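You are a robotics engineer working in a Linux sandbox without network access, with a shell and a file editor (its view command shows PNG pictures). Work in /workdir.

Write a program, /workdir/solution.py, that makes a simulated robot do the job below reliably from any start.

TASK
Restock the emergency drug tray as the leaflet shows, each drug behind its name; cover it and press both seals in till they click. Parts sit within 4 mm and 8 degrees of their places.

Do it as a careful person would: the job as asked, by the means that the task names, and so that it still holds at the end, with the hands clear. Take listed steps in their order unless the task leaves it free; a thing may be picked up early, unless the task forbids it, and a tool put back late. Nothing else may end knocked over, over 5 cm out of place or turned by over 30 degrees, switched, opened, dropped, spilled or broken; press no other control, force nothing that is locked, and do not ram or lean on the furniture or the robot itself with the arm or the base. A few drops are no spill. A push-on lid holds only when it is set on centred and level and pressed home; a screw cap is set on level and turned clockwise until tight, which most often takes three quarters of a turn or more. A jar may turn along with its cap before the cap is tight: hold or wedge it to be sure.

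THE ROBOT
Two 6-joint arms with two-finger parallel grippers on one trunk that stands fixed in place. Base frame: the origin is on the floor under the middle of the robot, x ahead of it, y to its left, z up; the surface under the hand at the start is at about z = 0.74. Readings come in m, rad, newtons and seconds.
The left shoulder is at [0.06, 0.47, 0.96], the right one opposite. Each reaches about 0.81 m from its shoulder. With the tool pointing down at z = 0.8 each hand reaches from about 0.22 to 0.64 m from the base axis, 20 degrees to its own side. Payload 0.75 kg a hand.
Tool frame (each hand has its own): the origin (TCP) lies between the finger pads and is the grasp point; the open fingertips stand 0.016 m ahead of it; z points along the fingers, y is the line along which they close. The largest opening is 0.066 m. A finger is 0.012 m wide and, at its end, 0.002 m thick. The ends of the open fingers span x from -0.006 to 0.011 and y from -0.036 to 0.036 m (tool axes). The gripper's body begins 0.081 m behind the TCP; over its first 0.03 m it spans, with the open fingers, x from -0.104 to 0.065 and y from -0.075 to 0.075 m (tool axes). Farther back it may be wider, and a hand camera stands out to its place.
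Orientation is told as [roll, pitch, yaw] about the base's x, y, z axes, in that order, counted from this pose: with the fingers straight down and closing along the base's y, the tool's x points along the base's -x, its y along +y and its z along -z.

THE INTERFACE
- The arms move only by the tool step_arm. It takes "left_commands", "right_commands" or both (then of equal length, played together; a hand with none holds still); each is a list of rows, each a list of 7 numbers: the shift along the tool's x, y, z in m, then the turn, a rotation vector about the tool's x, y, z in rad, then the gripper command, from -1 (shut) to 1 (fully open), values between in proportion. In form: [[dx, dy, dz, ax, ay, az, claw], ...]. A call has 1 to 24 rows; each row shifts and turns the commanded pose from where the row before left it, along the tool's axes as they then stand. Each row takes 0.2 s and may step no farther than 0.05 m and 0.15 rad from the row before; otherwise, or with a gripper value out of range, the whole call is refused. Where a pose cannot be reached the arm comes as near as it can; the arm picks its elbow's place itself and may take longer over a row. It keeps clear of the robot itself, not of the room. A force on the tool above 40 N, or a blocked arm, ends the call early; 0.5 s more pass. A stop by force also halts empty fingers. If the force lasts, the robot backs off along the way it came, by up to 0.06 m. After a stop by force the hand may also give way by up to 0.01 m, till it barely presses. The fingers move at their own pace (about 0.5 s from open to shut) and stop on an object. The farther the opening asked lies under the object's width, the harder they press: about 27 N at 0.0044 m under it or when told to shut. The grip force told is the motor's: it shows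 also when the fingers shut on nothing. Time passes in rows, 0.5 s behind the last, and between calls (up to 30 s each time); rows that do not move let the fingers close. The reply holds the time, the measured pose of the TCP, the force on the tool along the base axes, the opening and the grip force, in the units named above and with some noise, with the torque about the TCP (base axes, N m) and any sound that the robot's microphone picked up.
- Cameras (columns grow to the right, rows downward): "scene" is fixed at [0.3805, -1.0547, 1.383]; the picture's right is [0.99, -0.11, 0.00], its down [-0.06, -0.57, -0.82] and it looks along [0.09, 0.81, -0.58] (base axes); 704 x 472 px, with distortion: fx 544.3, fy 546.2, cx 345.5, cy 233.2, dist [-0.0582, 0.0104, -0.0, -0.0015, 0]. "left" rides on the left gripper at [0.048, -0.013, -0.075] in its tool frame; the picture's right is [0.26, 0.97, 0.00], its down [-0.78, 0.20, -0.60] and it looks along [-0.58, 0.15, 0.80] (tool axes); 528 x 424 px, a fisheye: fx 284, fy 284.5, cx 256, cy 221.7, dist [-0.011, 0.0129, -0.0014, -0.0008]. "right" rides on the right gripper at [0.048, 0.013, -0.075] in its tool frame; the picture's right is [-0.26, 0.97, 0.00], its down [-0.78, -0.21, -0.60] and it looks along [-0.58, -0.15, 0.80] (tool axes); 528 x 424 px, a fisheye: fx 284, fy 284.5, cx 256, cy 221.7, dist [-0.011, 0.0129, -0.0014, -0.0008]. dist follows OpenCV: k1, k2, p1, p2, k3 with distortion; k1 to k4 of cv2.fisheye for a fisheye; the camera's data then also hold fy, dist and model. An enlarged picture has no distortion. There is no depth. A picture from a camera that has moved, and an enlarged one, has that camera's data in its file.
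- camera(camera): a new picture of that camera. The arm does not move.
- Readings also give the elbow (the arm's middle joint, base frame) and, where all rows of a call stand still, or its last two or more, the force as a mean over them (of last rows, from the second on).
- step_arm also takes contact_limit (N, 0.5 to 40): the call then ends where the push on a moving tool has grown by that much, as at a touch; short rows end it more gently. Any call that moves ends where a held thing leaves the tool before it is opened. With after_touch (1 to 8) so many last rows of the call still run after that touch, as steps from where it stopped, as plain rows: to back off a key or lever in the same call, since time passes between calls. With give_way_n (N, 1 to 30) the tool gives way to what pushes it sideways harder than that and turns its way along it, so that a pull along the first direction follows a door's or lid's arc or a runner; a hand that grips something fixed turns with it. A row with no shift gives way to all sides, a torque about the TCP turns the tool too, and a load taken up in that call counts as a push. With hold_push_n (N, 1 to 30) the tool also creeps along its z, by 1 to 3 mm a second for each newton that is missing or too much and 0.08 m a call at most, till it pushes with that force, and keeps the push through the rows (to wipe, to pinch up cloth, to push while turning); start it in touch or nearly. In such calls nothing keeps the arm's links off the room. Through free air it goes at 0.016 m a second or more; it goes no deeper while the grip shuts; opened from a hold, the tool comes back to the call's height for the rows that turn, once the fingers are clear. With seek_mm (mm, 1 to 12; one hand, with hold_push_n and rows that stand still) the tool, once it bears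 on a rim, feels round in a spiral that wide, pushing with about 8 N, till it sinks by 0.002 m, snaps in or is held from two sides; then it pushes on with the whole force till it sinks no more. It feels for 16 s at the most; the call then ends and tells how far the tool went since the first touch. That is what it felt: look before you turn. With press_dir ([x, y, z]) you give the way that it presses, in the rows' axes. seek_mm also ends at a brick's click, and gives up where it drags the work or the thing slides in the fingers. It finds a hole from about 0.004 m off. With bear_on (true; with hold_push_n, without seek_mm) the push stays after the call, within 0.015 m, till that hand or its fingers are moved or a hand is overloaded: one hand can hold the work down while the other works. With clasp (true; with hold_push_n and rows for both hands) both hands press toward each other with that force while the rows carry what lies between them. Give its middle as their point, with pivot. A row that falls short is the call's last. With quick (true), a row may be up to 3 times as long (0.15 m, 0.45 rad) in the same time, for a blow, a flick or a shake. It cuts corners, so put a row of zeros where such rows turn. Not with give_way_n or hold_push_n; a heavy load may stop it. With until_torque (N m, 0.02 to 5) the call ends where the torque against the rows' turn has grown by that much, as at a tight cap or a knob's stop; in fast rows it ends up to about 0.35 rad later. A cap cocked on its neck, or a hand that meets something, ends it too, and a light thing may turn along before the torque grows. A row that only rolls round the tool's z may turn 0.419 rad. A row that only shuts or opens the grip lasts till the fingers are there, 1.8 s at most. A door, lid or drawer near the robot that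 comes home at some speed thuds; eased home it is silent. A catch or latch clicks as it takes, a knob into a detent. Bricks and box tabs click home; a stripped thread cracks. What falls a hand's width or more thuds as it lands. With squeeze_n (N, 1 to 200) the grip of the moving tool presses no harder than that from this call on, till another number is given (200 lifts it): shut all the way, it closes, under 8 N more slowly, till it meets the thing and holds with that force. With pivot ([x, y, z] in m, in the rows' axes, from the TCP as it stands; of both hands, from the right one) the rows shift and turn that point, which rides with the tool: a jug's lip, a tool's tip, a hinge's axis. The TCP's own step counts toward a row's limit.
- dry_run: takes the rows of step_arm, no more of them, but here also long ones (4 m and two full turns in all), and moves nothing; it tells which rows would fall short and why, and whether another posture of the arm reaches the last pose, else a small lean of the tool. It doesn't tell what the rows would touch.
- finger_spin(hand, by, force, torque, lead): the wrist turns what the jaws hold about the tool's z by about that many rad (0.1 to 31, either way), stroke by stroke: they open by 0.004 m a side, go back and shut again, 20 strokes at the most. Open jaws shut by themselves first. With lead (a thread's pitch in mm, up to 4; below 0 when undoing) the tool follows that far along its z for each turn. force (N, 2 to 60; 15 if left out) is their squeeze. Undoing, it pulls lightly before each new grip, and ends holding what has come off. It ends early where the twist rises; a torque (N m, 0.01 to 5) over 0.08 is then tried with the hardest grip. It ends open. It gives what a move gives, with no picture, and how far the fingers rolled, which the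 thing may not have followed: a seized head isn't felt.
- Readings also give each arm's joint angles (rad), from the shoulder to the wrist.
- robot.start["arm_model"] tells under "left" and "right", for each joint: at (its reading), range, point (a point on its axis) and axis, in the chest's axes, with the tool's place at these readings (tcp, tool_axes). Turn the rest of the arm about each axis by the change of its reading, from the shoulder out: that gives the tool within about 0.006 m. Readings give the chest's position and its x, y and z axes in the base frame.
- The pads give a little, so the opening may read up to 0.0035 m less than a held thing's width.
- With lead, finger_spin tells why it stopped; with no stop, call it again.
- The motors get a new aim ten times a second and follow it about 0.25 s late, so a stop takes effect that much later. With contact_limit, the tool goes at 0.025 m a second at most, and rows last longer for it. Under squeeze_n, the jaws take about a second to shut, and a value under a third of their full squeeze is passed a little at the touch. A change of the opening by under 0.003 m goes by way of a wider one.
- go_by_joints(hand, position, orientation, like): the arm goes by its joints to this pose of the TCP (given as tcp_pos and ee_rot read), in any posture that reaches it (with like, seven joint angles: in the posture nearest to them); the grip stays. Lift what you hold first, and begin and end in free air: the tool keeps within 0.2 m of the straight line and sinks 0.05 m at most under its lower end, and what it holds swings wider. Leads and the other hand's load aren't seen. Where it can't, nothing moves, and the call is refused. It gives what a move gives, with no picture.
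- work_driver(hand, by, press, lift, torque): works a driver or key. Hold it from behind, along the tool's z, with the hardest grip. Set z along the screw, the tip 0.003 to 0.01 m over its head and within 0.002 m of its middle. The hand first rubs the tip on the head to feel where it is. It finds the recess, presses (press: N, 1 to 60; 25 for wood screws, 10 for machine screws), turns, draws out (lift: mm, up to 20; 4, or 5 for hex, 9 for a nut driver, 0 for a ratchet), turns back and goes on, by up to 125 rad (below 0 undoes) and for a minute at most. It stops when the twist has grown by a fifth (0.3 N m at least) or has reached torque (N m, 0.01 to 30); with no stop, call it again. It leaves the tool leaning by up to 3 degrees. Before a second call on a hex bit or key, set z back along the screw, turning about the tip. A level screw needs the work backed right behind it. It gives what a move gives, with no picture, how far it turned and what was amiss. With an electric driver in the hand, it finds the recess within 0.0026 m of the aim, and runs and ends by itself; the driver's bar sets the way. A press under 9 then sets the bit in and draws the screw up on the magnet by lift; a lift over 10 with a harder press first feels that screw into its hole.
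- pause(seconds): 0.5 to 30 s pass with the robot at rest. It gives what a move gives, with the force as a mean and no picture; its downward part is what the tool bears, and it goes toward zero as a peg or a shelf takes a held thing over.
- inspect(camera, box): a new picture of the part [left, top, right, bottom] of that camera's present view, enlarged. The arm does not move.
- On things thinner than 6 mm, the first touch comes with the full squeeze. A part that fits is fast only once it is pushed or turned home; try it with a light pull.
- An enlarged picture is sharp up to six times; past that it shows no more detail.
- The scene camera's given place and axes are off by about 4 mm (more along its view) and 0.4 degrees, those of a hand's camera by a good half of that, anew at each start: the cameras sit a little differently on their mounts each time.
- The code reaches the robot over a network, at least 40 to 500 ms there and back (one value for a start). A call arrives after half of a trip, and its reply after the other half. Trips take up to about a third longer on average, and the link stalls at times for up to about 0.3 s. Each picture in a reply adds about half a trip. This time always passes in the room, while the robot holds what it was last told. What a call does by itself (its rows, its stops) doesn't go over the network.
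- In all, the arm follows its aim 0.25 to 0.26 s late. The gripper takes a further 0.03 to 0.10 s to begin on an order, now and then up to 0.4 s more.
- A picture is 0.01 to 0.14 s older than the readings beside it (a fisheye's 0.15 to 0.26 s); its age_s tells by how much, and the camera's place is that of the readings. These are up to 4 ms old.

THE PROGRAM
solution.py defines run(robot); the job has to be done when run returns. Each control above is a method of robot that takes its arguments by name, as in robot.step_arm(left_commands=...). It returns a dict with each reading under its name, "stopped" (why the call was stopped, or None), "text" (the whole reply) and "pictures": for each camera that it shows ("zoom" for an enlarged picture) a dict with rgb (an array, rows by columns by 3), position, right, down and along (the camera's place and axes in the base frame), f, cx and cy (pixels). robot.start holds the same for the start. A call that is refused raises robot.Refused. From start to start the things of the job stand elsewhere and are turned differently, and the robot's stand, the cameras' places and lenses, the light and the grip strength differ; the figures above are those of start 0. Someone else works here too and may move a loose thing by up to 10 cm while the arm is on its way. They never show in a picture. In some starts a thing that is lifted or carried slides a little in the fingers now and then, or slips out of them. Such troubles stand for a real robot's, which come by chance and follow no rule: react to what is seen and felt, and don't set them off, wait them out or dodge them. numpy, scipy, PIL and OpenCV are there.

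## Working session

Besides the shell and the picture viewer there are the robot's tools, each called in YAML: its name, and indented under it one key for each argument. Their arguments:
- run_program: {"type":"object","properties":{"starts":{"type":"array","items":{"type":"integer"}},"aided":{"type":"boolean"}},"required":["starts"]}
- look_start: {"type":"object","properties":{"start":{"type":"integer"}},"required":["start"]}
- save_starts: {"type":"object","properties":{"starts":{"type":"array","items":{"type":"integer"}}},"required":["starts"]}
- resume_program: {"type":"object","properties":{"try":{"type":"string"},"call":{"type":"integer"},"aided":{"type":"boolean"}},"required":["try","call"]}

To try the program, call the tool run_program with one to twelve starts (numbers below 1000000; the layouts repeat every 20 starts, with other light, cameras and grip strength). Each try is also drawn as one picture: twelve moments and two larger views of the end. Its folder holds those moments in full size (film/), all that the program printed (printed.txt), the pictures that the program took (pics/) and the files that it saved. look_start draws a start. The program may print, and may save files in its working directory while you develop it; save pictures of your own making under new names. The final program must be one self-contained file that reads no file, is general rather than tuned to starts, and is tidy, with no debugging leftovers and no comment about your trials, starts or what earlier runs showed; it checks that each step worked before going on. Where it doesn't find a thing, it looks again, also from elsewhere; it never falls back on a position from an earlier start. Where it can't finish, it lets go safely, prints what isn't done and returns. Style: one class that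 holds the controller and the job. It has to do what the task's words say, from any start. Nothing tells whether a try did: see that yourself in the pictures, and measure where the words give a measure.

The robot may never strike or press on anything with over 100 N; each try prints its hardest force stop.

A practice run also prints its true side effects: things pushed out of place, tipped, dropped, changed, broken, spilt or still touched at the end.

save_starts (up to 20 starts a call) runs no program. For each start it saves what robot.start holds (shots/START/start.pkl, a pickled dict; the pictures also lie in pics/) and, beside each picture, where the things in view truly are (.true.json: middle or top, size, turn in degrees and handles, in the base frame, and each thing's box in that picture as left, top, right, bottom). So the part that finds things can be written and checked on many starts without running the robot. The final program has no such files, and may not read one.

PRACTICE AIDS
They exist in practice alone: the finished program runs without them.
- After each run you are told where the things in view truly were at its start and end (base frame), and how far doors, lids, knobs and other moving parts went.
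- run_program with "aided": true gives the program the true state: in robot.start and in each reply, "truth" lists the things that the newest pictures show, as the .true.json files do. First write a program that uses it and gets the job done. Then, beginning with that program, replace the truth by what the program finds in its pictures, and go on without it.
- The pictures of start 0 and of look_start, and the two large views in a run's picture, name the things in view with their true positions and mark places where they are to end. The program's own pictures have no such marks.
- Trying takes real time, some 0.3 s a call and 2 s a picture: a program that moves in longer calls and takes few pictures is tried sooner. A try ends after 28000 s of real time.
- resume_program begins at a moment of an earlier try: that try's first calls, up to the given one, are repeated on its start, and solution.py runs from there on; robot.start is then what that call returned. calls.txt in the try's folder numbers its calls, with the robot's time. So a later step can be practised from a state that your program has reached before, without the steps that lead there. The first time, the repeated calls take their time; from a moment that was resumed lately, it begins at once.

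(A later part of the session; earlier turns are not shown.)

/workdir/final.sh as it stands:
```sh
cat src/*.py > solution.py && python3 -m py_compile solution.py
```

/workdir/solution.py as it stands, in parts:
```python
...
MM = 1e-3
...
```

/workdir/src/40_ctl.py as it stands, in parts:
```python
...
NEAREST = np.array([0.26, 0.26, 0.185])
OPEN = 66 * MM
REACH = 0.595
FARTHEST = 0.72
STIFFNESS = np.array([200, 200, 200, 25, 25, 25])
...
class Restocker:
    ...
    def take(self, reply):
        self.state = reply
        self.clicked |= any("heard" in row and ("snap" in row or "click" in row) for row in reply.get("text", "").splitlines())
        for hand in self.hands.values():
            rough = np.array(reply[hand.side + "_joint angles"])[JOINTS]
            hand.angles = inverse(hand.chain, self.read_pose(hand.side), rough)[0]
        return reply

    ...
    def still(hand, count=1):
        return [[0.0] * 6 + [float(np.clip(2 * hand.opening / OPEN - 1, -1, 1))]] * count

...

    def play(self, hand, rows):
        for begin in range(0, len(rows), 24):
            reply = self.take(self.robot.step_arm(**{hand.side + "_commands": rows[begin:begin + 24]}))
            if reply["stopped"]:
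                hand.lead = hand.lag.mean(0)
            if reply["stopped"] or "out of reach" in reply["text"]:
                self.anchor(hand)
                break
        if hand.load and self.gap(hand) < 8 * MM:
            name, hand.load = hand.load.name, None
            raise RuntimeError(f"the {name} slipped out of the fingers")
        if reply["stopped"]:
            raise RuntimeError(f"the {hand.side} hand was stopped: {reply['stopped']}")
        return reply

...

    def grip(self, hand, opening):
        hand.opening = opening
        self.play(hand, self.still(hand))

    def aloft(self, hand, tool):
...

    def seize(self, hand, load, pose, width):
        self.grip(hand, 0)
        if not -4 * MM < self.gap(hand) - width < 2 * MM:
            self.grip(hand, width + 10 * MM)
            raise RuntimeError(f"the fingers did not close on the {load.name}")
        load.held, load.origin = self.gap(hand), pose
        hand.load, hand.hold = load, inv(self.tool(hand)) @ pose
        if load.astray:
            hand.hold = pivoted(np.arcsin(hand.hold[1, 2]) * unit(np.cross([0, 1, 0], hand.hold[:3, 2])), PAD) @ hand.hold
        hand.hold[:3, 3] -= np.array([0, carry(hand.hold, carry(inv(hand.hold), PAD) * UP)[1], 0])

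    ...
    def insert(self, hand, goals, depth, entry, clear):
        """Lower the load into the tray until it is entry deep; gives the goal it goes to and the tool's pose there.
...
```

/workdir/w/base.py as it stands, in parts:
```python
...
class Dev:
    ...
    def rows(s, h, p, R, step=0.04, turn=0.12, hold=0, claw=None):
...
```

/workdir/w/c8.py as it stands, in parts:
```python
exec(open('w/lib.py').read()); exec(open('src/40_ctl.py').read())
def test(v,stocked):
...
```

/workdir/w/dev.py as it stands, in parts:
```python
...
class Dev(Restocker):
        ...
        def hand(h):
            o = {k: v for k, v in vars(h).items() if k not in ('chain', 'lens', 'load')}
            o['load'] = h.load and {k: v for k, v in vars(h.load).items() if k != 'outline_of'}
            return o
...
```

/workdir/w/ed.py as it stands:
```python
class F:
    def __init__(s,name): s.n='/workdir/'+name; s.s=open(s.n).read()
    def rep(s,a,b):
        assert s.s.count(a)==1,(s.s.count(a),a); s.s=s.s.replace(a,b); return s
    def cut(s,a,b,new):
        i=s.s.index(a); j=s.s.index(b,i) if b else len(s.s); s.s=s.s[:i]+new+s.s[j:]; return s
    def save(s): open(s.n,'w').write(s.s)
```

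```bash
cd /workdir; ls runs | tail -20; cat src/00_head.py
```

```text
032_start90
032_start91
032_start92
032_start93
032_start94
033_start85
033_start90
033_start94
034_start100
034_start101
034_start102
034_start95
034_start96
034_start97
034_start98
034_start99
035_start102
036_start102
037_start102
038_start102
"""Restock the emergency drug tray, cover it and seal it.

The hands' cameras find each thing by fitting its outline to the edges in a picture. The tray's print also
serves to learn where the hands truly are, since the joints' readings are some degrees off. The drugs go
into their pockets in the leaflet's order; one that no hand can take there in one go is first stood on bare
table. Then the cover goes on, and each seal is put into its lug and pressed until it clicks. After a trouble
the robot looks over the tray and the table again and goes on from there.
"""
```

```bash
cd /workdir && ls -t w | head -12; grep -ln "squeeze_n" w/*.py; f=$(grep -l "squeeze_n" w/*.py | xargs ls -t | head -1); cat $f; head -30 runs/038_start102/printed.txt; grep -n "squeeze" runs/038_start102/calls.txt | head
```

```text
squeeze.py
a.png
probe.py
t34.py
b.png
t33.py
end032_hand.png
end032_scene.png
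src_029
src_025
src_019
final_032.py
w/squeeze.py
import cv2, numpy as np
def run(robot):
    rng = np.random.default_rng(SEED); at = np.zeros(3); out = []
    def row(c, d=(0, 0, 0)): return [*map(float, d), 0, 0, 0, c]
    for k in range(N):
        r = robot.step_arm(right_commands=[row(-1)], **FIRST)
        if FIRST: r = robot.step_arm(right_commands=[row(-1)], squeeze_n=200)
        gap = r['right_opening'] * 1e3
        out.append(f"{at[0]*1e3:.0f},{at[1]*1e3:.0f}:{gap:.1f}")
        if not 11.7 < gap < 17.7: print('LOST at grasp', k); break
        robot.step_arm(right_commands=[row(-0.125)])
        to = np.r_[rng.uniform(-.002, .002), rng.uniform(-.005, .005), 0]
        robot.step_arm(right_commands=[row(-0.125, to - at)]); at = to
    print(len(out), 'grasps', *out[-14:])
    cv2.imwrite('p0.png', np.asarray(robot.inspect(camera='right', box=[150, 100, 370, 320])['pictures']['zoom']['rgb'])[..., ::-1])
80 grasps -1,1:14.5 2,3:14.7 1,3:14.9 0,4:14.8 1,0:14.5 -2,-0:14.4 -1,-4:14.8 0,3:14.8 -1,3:14.5 0,-4:14.5 2,-1:14.3 -1,3:14.7 -2,2:14.4 -1,-1:14.9
```

```bash
cd /workdir && cat src/10_geom.py src/30_parts.py
```

```text
from collections import Counter
from itertools import product
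from operator import itemgetter
from types import SimpleNamespace as Record

import cv2
import numpy as np
from scipy.optimize import least_squares
from scipy.spatial.transform import Rotation

MM = 1e-3
DEG = np.pi / 180
UP = np.array([0.0, 0.0, 1.0])
DOWNWARD = np.diag([-1.0, 1.0, -1.0])
by_cost = itemgetter(0)


# ---------------------------------------------------------------- frames

def frame(rotation=None, at=(0, 0, 0)):
    pose = np.eye(4)
    pose[:3, 3] = at
    if rotation is not None:
        pose[:3, :3] = rotation
    return pose


def shift(x=0.0, y=0.0, z=0.0):
    return frame(at=(x, y, z))


def inv(pose):
    return frame(pose[:3, :3].T, -pose[:3, :3].T @ pose[:3, 3])


def carry(pose, points):
    return np.asarray(points) @ pose[:3, :3].T + pose[:3, 3]


def twist(x):
    return frame(cv2.Rodrigues(np.asarray(x[3:], float))[0], x[:3])


def untwist(pose):
    return np.r_[pose[:3, 3], Rotation.from_matrix(pose[:3, :3]).as_rotvec()]


def pivoted(turn, point):
    return twist([*point, *turn]) @ frame(at=-point)


def yawed(angle, at=(0, 0, 0)):
    return twist([*at, 0, 0, angle])


def yaw_of(pose):
    return np.arctan2(pose[1, 0], pose[0, 0])


def lean_of(pose):
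    return np.arccos(np.clip(pose[2, 2], -1, 1))


def wrap(angle, period=2 * np.pi):
    return (angle + period / 2) % period - period / 2


def unit(vectors):
    return vectors / (np.linalg.norm(vectors, axis=-1, keepdims=True) + 1e-12)


def aimed(heading, tilt, at=(0, 0, 0)):
    """Tool pose whose fingers close level and point down, leaning toward the heading."""
    return yawed(heading, at) @ twist([0, 0, 0, 0, -tilt, 0]) @ frame(DOWNWARD)


# ---------------------------------------------------------------- arm model

JOINTS = [0, 1, 3, 4, 5, 6]
WRIST = np.array([0, 0, -200]) * MM
UPPER_ARM, FOREARM, CRANK = 305.8 * MM, 300 * MM, 11.2 * DEG


def make_chain(model, chest):
    axes = unit(np.array(model["axis"], float)[JOINTS])
    tool = Rotation.from_matrix(np.array(model["tool_axes"]).T).as_matrix()
    return Record(at=np.array(model["at"])[JOINTS], limits=np.array(model["range"])[JOINTS],
                  points=np.array(model["point"])[JOINTS] + chest, axes=axes,
                  tool=frame(tool, np.array(model["tcp"]) + chest))


def forward(chain, angles, jacobian=False):
    pose, axes, points = np.eye(4), [], []
    for axis, point, angle in zip(chain.axes, chain.points, angles - chain.at):
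        axes.append(pose[:3, :3] @ axis)
        points.append(carry(pose, point))
        turn = cv2.Rodrigues(axis * angle)[0]
        pose = pose @ frame(turn, point - turn @ point)
    pose = pose @ chain.tool
    if jacobian:
        return pose, np.vstack([np.cross(axes, pose[:3, 3] - np.array(points)).T, np.array(axes).T])
    return pose


def posture(chain, tool):
    """The joint angles, with the elbow up and the wrist bent down, that bring the tool to this pose."""
    arm = carry(tool, WRIST) - chain.points[1]
    reach, bearing = np.linalg.norm(arm), np.arctan2(arm[1], arm[0])
    slope = np.arccos(arm[2] / reach)
    upper, fore = (np.arccos(np.clip((a * a + reach * reach - b * b) / (2 * a * reach), -1, 1))
                   for a, b in ((UPPER_ARM, FOREARM), (FOREARM, UPPER_ARM)))
    wrist = (yawed(bearing) @ twist([0, 0, 0, 0, slope + fore, 0]))[:3, :3].T @ tool[:3, :3]
    sign = np.sign(chain.axes[0][2])
    return np.array([sign * bearing, slope - upper - CRANK, upper + fore + CRANK, sign * np.arctan2(wrist[1, 2], wrist[0, 2]),
                     np.arccos(np.clip(wrist[2, 2], -1, 1)), sign * np.arctan2(wrist[2, 1], -wrist[2, 0])])


def inverse(chain, goal, angles):
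    """Joint angles near the given ones that reach the goal, and how far they miss it."""
    angles = np.array(angles, float)
    for _ in range(60):
        pose, jacobian = forward(chain, angles, True)
        error = np.r_[goal[:3, 3] - pose[:3, 3], cv2.Rodrigues(goal[:3, :3] @ pose[:3, :3].T)[0].ravel()]
        if np.abs(error).max() < 2e-5:
            break
        step = np.linalg.solve(jacobian.T @ jacobian + 1e-6 * np.eye(6), jacobian.T @ error)
        angles = np.clip(angles + step * min(1, 0.3 / np.abs(step).max()), *chain.limits.T)
    return angles, np.abs(error).max()


# ---------------------------------------------------------------- the cover
# Its frame lies in the middle of its top, x along the handle.

RED, PALE_RED, BOARD_BLUE = HUES["adrenaline"], (2, 20, 0.2), (208, 22, 0.2)
BOARD = TABLE + 6 * MM
COVER_HEIGHT = 83 * MM
COVER_LUG = -55 * MM
COVER_SEAT = shift(z=59 * MM)
SEAL_SEAT = COVER_SEAT[2, 3] + COVER_LUG
COVER_FLATS = np.vstack(
    [rectangle(np.array([0, y, 0]) * MM, 120 * MM, 24 * MM, LIGHT, 3 * MM) for y in (-60, 60)]
    + [line([end * 165.5 * MM, -14 * MM, COVER_LUG], [end * 165.5 * MM, 14 * MM, COVER_LUG], [end, 0, 0], PALE_RED)
       for end in (-1, 1)]
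    + [line([end * 140 * MM, side * 16 * MM, COVER_LUG], [end * 164 * MM, side * 16 * MM, COVER_LUG], [0, side, 0], PALE_RED)
       for end in (-1, 1) for side in (-1, 1)])


def cover_outline(eye):
    return np.vstack([COVER_FLATS, block(eye, np.array([-40, -7, 0]) * MM, np.array([40, 7, 26]) * MM, RED)])


def spot_cover(view, middle):
    """Poses at which the picture may show the cover, going by red patches of its handle's size."""
    step, top = 2 * MM, BOARD + COVER_HEIGHT
    colours, places = top_view(view, middle, top + 20 * MM, 0.22, step)
    mask = (likeness(to_hsv(colours), RED) > 0.5).astype(np.uint8)
    for contour in cv2.findContours(mask, cv2.RETR_EXTERNAL, cv2.CHAIN_APPROX_SIMPLE)[0]:
        centre, (length, width), angle = cv2.minAreaRect(contour)
        if 60 * MM < max(length, width) * step < 110 * MM and 8 * MM < min(length, width) * step < 45 * MM:
            yield yawed((angle + 90 * (width > length)) * DEG, [*(places[0, 0, :2] + np.array(centre) * step), top])


# ---------------------------------------------------------------- the parts
# A drug's frame lies in the middle of its foot, z up and y away from its name. A seal's lies under its head.

def make_shape(length, width, height, grip, is_round=True, stripe=None, foot=0.0, stand=BOARD):
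    return Record(length=length * MM, width=width * MM, height=height * MM, grip=grip * MM, is_round=is_round,
                  stripe=stripe and np.array(stripe) * MM, foot=foot * MM, stand=stand)


VIAL = make_shape(24, 24, 52, 32, stripe=(24.4, 33.3, 7))
CARTON = make_shape(37.6, 25.4, 66, 46, is_round=False, stripe=(38.5, 66))
SHAPES = dict(adrenaline=VIAL, amiodarone=VIAL, atropine=VIAL, lidocaine=VIAL, naloxone=VIAL,
              calcium=CARTON, magnesium=CARTON, glucose=make_shape(42, 42, 73.3, 42, stripe=(35.1, 48.3, 11.3)),
              seal=make_shape(15.7, 15.7, 22, 14, foot=-20, stand=BOARD + 24 * MM))
CAP_RADIUS, CAP_HEIGHT = 10.77 * MM, 2.35 * MM
PIN_RADIUS = 2.85 * MM
ANY_GREEN = (105, 42, 0.25)


def outline_for(name, bare=False, astray=False):
    """A function that gives the part's outline for an eye in its frame.

    A bare part shows its foot too, and one that is astray may be seen from any side.
    """
    shape, tone = SHAPES[name], HUES[name]
    half = np.array([shape.length, shape.width, 0]) / 2

    def seal(eye):
        head = cylinder(eye, half[0], 0, shape.height, ANY_GREEN, (0, 2 * MM))
        if not bare:
            return head
        pin = cylinder(eye, PIN_RADIUS, shape.foot, 0, ANY_GREEN, (1.3 * MM, 0))
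        toward = facing(eye, 0)[0]
        before_pin = (head[:, 2] < 0.1 * MM) & (np.abs(head[:, :2] @ [-np.sin(toward), np.cos(toward)]) < PIN_RADIUS + 0.5 * MM)
        at_head = pin[:, :3] + (eye - pin[:, :3]) * (pin[:, 2:3] / np.minimum(pin[:, 2:3] - eye[2], -MM))
        return np.vstack([head[~before_pin], pin[np.hypot(at_head[:, 0], at_head[:, 1]) > half[0] + 0.7 * MM]])

    def vial(eye):
        low, high, hem = shape.stripe
        cap = cylinder(eye, CAP_RADIUS, shape.height - CAP_HEIGHT, shape.height, tone)
        pieces = [cap, band(eye, half[0], low, high, PRINT_HUES[name])]
        if astray:
            pieces[0] = cap[~is_hidden(cap[:, :3], eye, [solid(np.eye(4), shape.length, shape.width, 0, high + 4 * MM, True)])]
            body = np.vstack([band(eye, half[0], hem, low, LIGHT), cylinder(eye, half[0], 0, low, GREY, (0.08 * half[0], 0))])
            pieces += [flanks(eye, half[0], low, high, PRINT_HUES[name]), body[body[:, 8] <= 0]]
        return np.vstack(pieces)

    def carton(eye):
        if not bare:
            outline = block(eye, -half + shape.stripe[0] * UP, half + shape.height * UP, tone)
            return outline[(outline[:, 2] > shape.stripe[0] + 0.1 * MM) | (np.abs(outline[:, 4]) < 0.5)]
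        outline = block(eye, -half, half + shape.height * UP, tone)
        x, y, z = half[0], half[1] * np.sign(eye[1]), shape.stripe[0]
        if abs(eye[1]) < half[1] + 0.1 * np.linalg.norm(eye):
            return outline
        field = [line([MM - x, y, z], [x - MM, y, z], -UP, tone), line([MM - x, y, 0], [x - MM, y, 0], -UP, LIGHT, 1.5 * MM)]
        field += [line([side * x, y, MM], [side * x, y, z - 2 * MM], [side, 0, 0], GREY, 1.5 * MM) for side in (-1, 1)]
        return np.vstack([outline[(np.abs(outline[:, 1] - y) > 0.1 * MM) | (outline[:, 2] > z)], *field])

    return seal if name == "seal" else vial if shape.is_round else carton


def standing_poses(name):
    shape = SHAPES[name]
    headings = [-90] if shape.is_round else range(-180, 0, 12)
    return [yawed(heading * DEG, (shape.stand - 2 * MM) * UP) for heading in headings]


def lying_poses(name):
    """A vial lies level or propped up by its foot; a carton lies on a broad or a narrow side."""
    shape = SHAPES[name]
    ways = [(shape.length, 0, 0), (shape.length + 24 * MM, 20, 0) if shape.is_round else (shape.width, 0, 90)]
    return [yawed(heading * DEG, (BOARD - 2 * MM + size / 2) * UP)
            @ twist([0, 0, 0, 0, (90 + pitch) * DEG, 0]) @ yawed(spin * DEG)
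            for heading in range(0, 360, 12) for size, pitch, spin in ways]


def middle_of(part):
    return carry(part.pose, SHAPES[part.name].height / 2 * UP)


def is_lying(part):
    return lean_of(part.pose) > 0.5


def breadth(shape, hold):
    """The size of a held part between the fingers."""
    return shape.length if abs(hold[1, 0]) > 0.5 else shape.width


def spot(view, name, stances, outline_of, may_be=None):
    """Poses at which the picture may show this part, given the ways in which it may rest and a test of its place."""
    like = likeness(to_hsv(view.image), HUES[name]).astype(np.float32)
    _, _, stats, middles = cv2.connectedComponentsWithStats((like > 0.5).astype(np.uint8))
    ticks = np.arange(-18, 19, 2) * MM
    steps = np.array([[x, y, 0] for x in ticks for y in ticks])
    shape = SHAPES[name]
    marks = [carry(stance, (shape.height - (6 if shape.is_round or lean_of(stance) < 0.5 else 24) * MM) * UP)
             for stance in stances]
    eye, found = view.pose[:3, 3], []
    for area, middle in zip(stats[1:, cv2.CC_STAT_AREA], middles[1:]):
        way, best = sight_line(view, middle), (0.3, None)
        distance = (marks[0][2] - eye[2]) / min(way[2], -0.3)
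        place = eye + distance * way
        if way[2] > -0.3 or not 40 < area * (distance / view.focal[0] / MM) ** 2 < 4000 or (may_be and not may_be(place)):
            continue
        shifts = project(view, place + steps[:, None]) - project(view, place)
        for stance, mark in zip(stances, marks):
            pose = frame(at=eye + (mark[2] - eye[2]) / way[2] * way - mark) @ stance
            outline = placed(pose, outline_of(carry(inv(pose), eye)))
            outline = outline[outline[:, 9] >= 0][::2]
            if len(outline) >= 10:
                inside, outside = (sample(like, shifts + project(view, outline[:, :3] + gap * outline[:, 6:9]))
                                   for gap in (-1.5 * MM, 1.5 * MM))
                scores = (inside * (1 - outside)).mean(1)
                if scores.max() > best[0]:
                    best = scores.max(), frame(at=steps[scores.argmax()]) @ pose
        if best[1] is not None:
            found.append(best)
    return [pose for _, pose in sorted(found, key=lambda entry: -entry[0])]


# ---------------------------------------------------------------- the gripper

TIP = 16.2 * MM
PAD = np.array([3.5, 0, 13]) * MM
GRIPPER_CORNERS = np.array([[0, 0, TIP / MM], [64, 0, -63], [-104, 0, -81]]) * MM


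def finger_edges(opening, side, back):
    """A finger's far inner and near outer edges, this far behind its tip."""
    return (np.array([-1.12 * MM - 0.347 * back, side * (opening / 2 + 0.1 * MM + 0.093 * back), TIP - back]),
            np.array([8.68 * MM + 0.207 * back, side * (opening / 2 + 2.28 * MM + 0.41 * back), TIP - back]))


def finger_outline(opening):
    pieces = []
    for side in (-1, 1):
        far, near = zip(*(finger_edges(opening, side, back * MM) for back in (0, 2, 40, 60)))
        pieces += [line(far[1], far[3], [-1, -side, 0], BLACK, 3 * MM), line(near[1], near[2], [1, side, 0], BLACK),
                   line(far[0] + [MM, 0, 0], far[0] + [9 * MM, 0, 0], [0, -side, 1], BLACK, MM)]
    return np.vstack(pieces)


def gripper_points(opening):
    """Points on the outside of the fingers, the camera and the gripper's body."""
    points = []
    for side in (-1, 1):
        for back in np.arange(0, 75, 5) * MM:
            far, near = finger_edges(opening, side, back)
            near[0] += 7 * MM * (back > 57 * MM)
            points += [[x, y, near[2]] for x in np.linspace(far[0], near[0], 4) for y in (far[1], near[1])]
    camera = [[x, y, -75 + 0.77 * (x - 48)] for x in (32, 48, 64) for y in range(-36, 37, 12)]
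    body = [[x, y, -81] for x in np.linspace(-104, 65, 10) for y in np.linspace(-75, 75, 9) if abs(x) < 50 or abs(y) < 40]
    return np.vstack([points, np.array(camera + body) * MM])


# ---------------------------------------------------------------- solids

def solid(pose, length, width, low, high, is_round=False):
    radius = length / 2 * is_round
    return Record(back=inv(pose), half=np.array([length, width]) / 2 - radius, radius=radius, low=low, high=high)


def part_solids(part):
    shape = SHAPES[part.name]
    return [solid(part.pose, shape.length, shape.width, min(shape.foot, 0), shape.height, shape.is_round)]


def tray_solids(pose):
    return [solid(pose, 260 * MM, 180 * MM, -34 * MM, 0), solid(pose, 332 * MM, 32 * MM, -34 * MM, 0),
            solid(pose, 276 * MM, 196 * MM, -34 * MM, -24 * MM)]


def cover_solids(pose):
    return [solid(pose, 268 * MM, 188 * MM, -COVER_HEIGHT, 0), solid(pose, 80 * MM, 14 * MM, 0, 26 * MM),
            solid(pose, 332 * MM, 32 * MM, -COVER_HEIGHT, COVER_LUG)]


def cover_screens(pose):
    """The parts of the cover that cannot be seen through."""
    labels = [solid(pose @ shift(y=side * 60 * MM), 120 * MM, 24 * MM, -2 * MM, 2 * MM) for side in (-1, 1)]
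    return labels + [solid(pose, 80 * MM, 14 * MM, 0, 26 * MM)]


def is_hidden(points, eye, solids):
    rays = points[..., None, :] + unit(eye - points)[..., None, :] * np.arange(4, 200, 4)[:, None] * MM
    return gaps(rays, solids).min(-1) < 0.5 * MM


def gaps(points, solids):
    """The distance from each point to the nearest of the solids; below zero inside."""
    least = np.full(points.shape[:-1], np.inf)
    for body in solids:
        local = carry(body.back, points)
        x, y = np.abs(local[..., 0]) - body.half[0], np.abs(local[..., 1]) - body.half[1]
        beside = np.hypot(np.maximum(x, 0), np.maximum(y, 0)) + np.minimum(np.maximum(x, y), 0) - body.radius
        beyond = np.maximum(local[..., 2] - body.high, body.low - local[..., 2])
        outside = np.hypot(np.maximum(beside, 0), np.maximum(beyond, 0))
        least = np.minimum(least, outside + np.minimum(np.maximum(beside, beyond), 0))
    return least
```

```bash
cd /workdir && cp -r src w/src_032 && python3 - <<'E'
import sys; sys.path.insert(0,'w')
from ed import F
f=F('src/40_ctl.py')
f.rep('''    def play(self, hand, rows):
        for begin in range(0, len(rows), 24):
            reply = self.take(self.robot.step_arm(**{hand.side + "_commands": rows[begin:begin + 24]}))
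''','''    def play(self, hand, rows, **limits):
        for begin in range(0, len(rows), 24):
            reply = self.take(self.robot.step_arm(**{hand.side + "_commands": rows[begin:begin + 24]}, **limits))
''')
f.rep('''    def grip(self, hand, opening):
        hand.opening = opening
        self.play(hand, self.still(hand))
''','''    def grip(self, hand, opening, **limits):
        hand.opening = opening
        self.play(hand, self.still(hand), **limits)
''')
f.rep('''    def seize(self, hand, load, pose, width):
        self.grip(hand, 0)
''','''    def seize(self, hand, load, pose, width):
        """The fingers meet the load gently, so that they do not flick it away, and only then squeeze it."""
        for force in (GENTLE_SQUEEZE, FULL_SQUEEZE):
            self.grip(hand, 0, squeeze_n=force)
''')
f.rep('''OPEN = 66 * MM
''','''OPEN = 66 * MM
GENTLE_SQUEEZE, FULL_SQUEEZE = 6, 200
''')
f.save()
E
sh final.sh && diff w/final_032.py solution.py; cp solution.py w/final_039.py; cat runs/034_start102/printed.txt
```

```text
692a693
> GENTLE_SQUEEZE, FULL_SQUEEZE = 6, 200
832c833
<     def play(self, hand, rows):
---
>     def play(self, hand, rows, **limits):
834c835
<             reply = self.take(self.robot.step_arm(**{hand.side + "_commands": rows[begin:begin + 24]}))
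---
>             reply = self.take(self.robot.step_arm(**{hand.side + "_commands": rows[begin:begin + 24]}, **limits))
912c913
<     def grip(self, hand, opening):
---
>     def grip(self, hand, opening, **limits):
914c915
<         self.play(hand, self.still(hand))
---
>         self.play(hand, self.still(hand), **limits)
1376c1377,1379
<         self.grip(hand, 0)
---
>         """The fingers meet the load gently, so that they do not flick it away, and only then squeeze it."""
>         for force in (GENTLE_SQUEEZE, FULL_SQUEEZE):
>             self.grip(hand, 0, squeeze_n=force)
Trouble: the fingers did not close on the seal
Trouble: the seal is no longer where it was
Trouble: the seal is no longer where it was
Trouble: the seal is no longer where it was
Not done: 1 x press in a seal.
```

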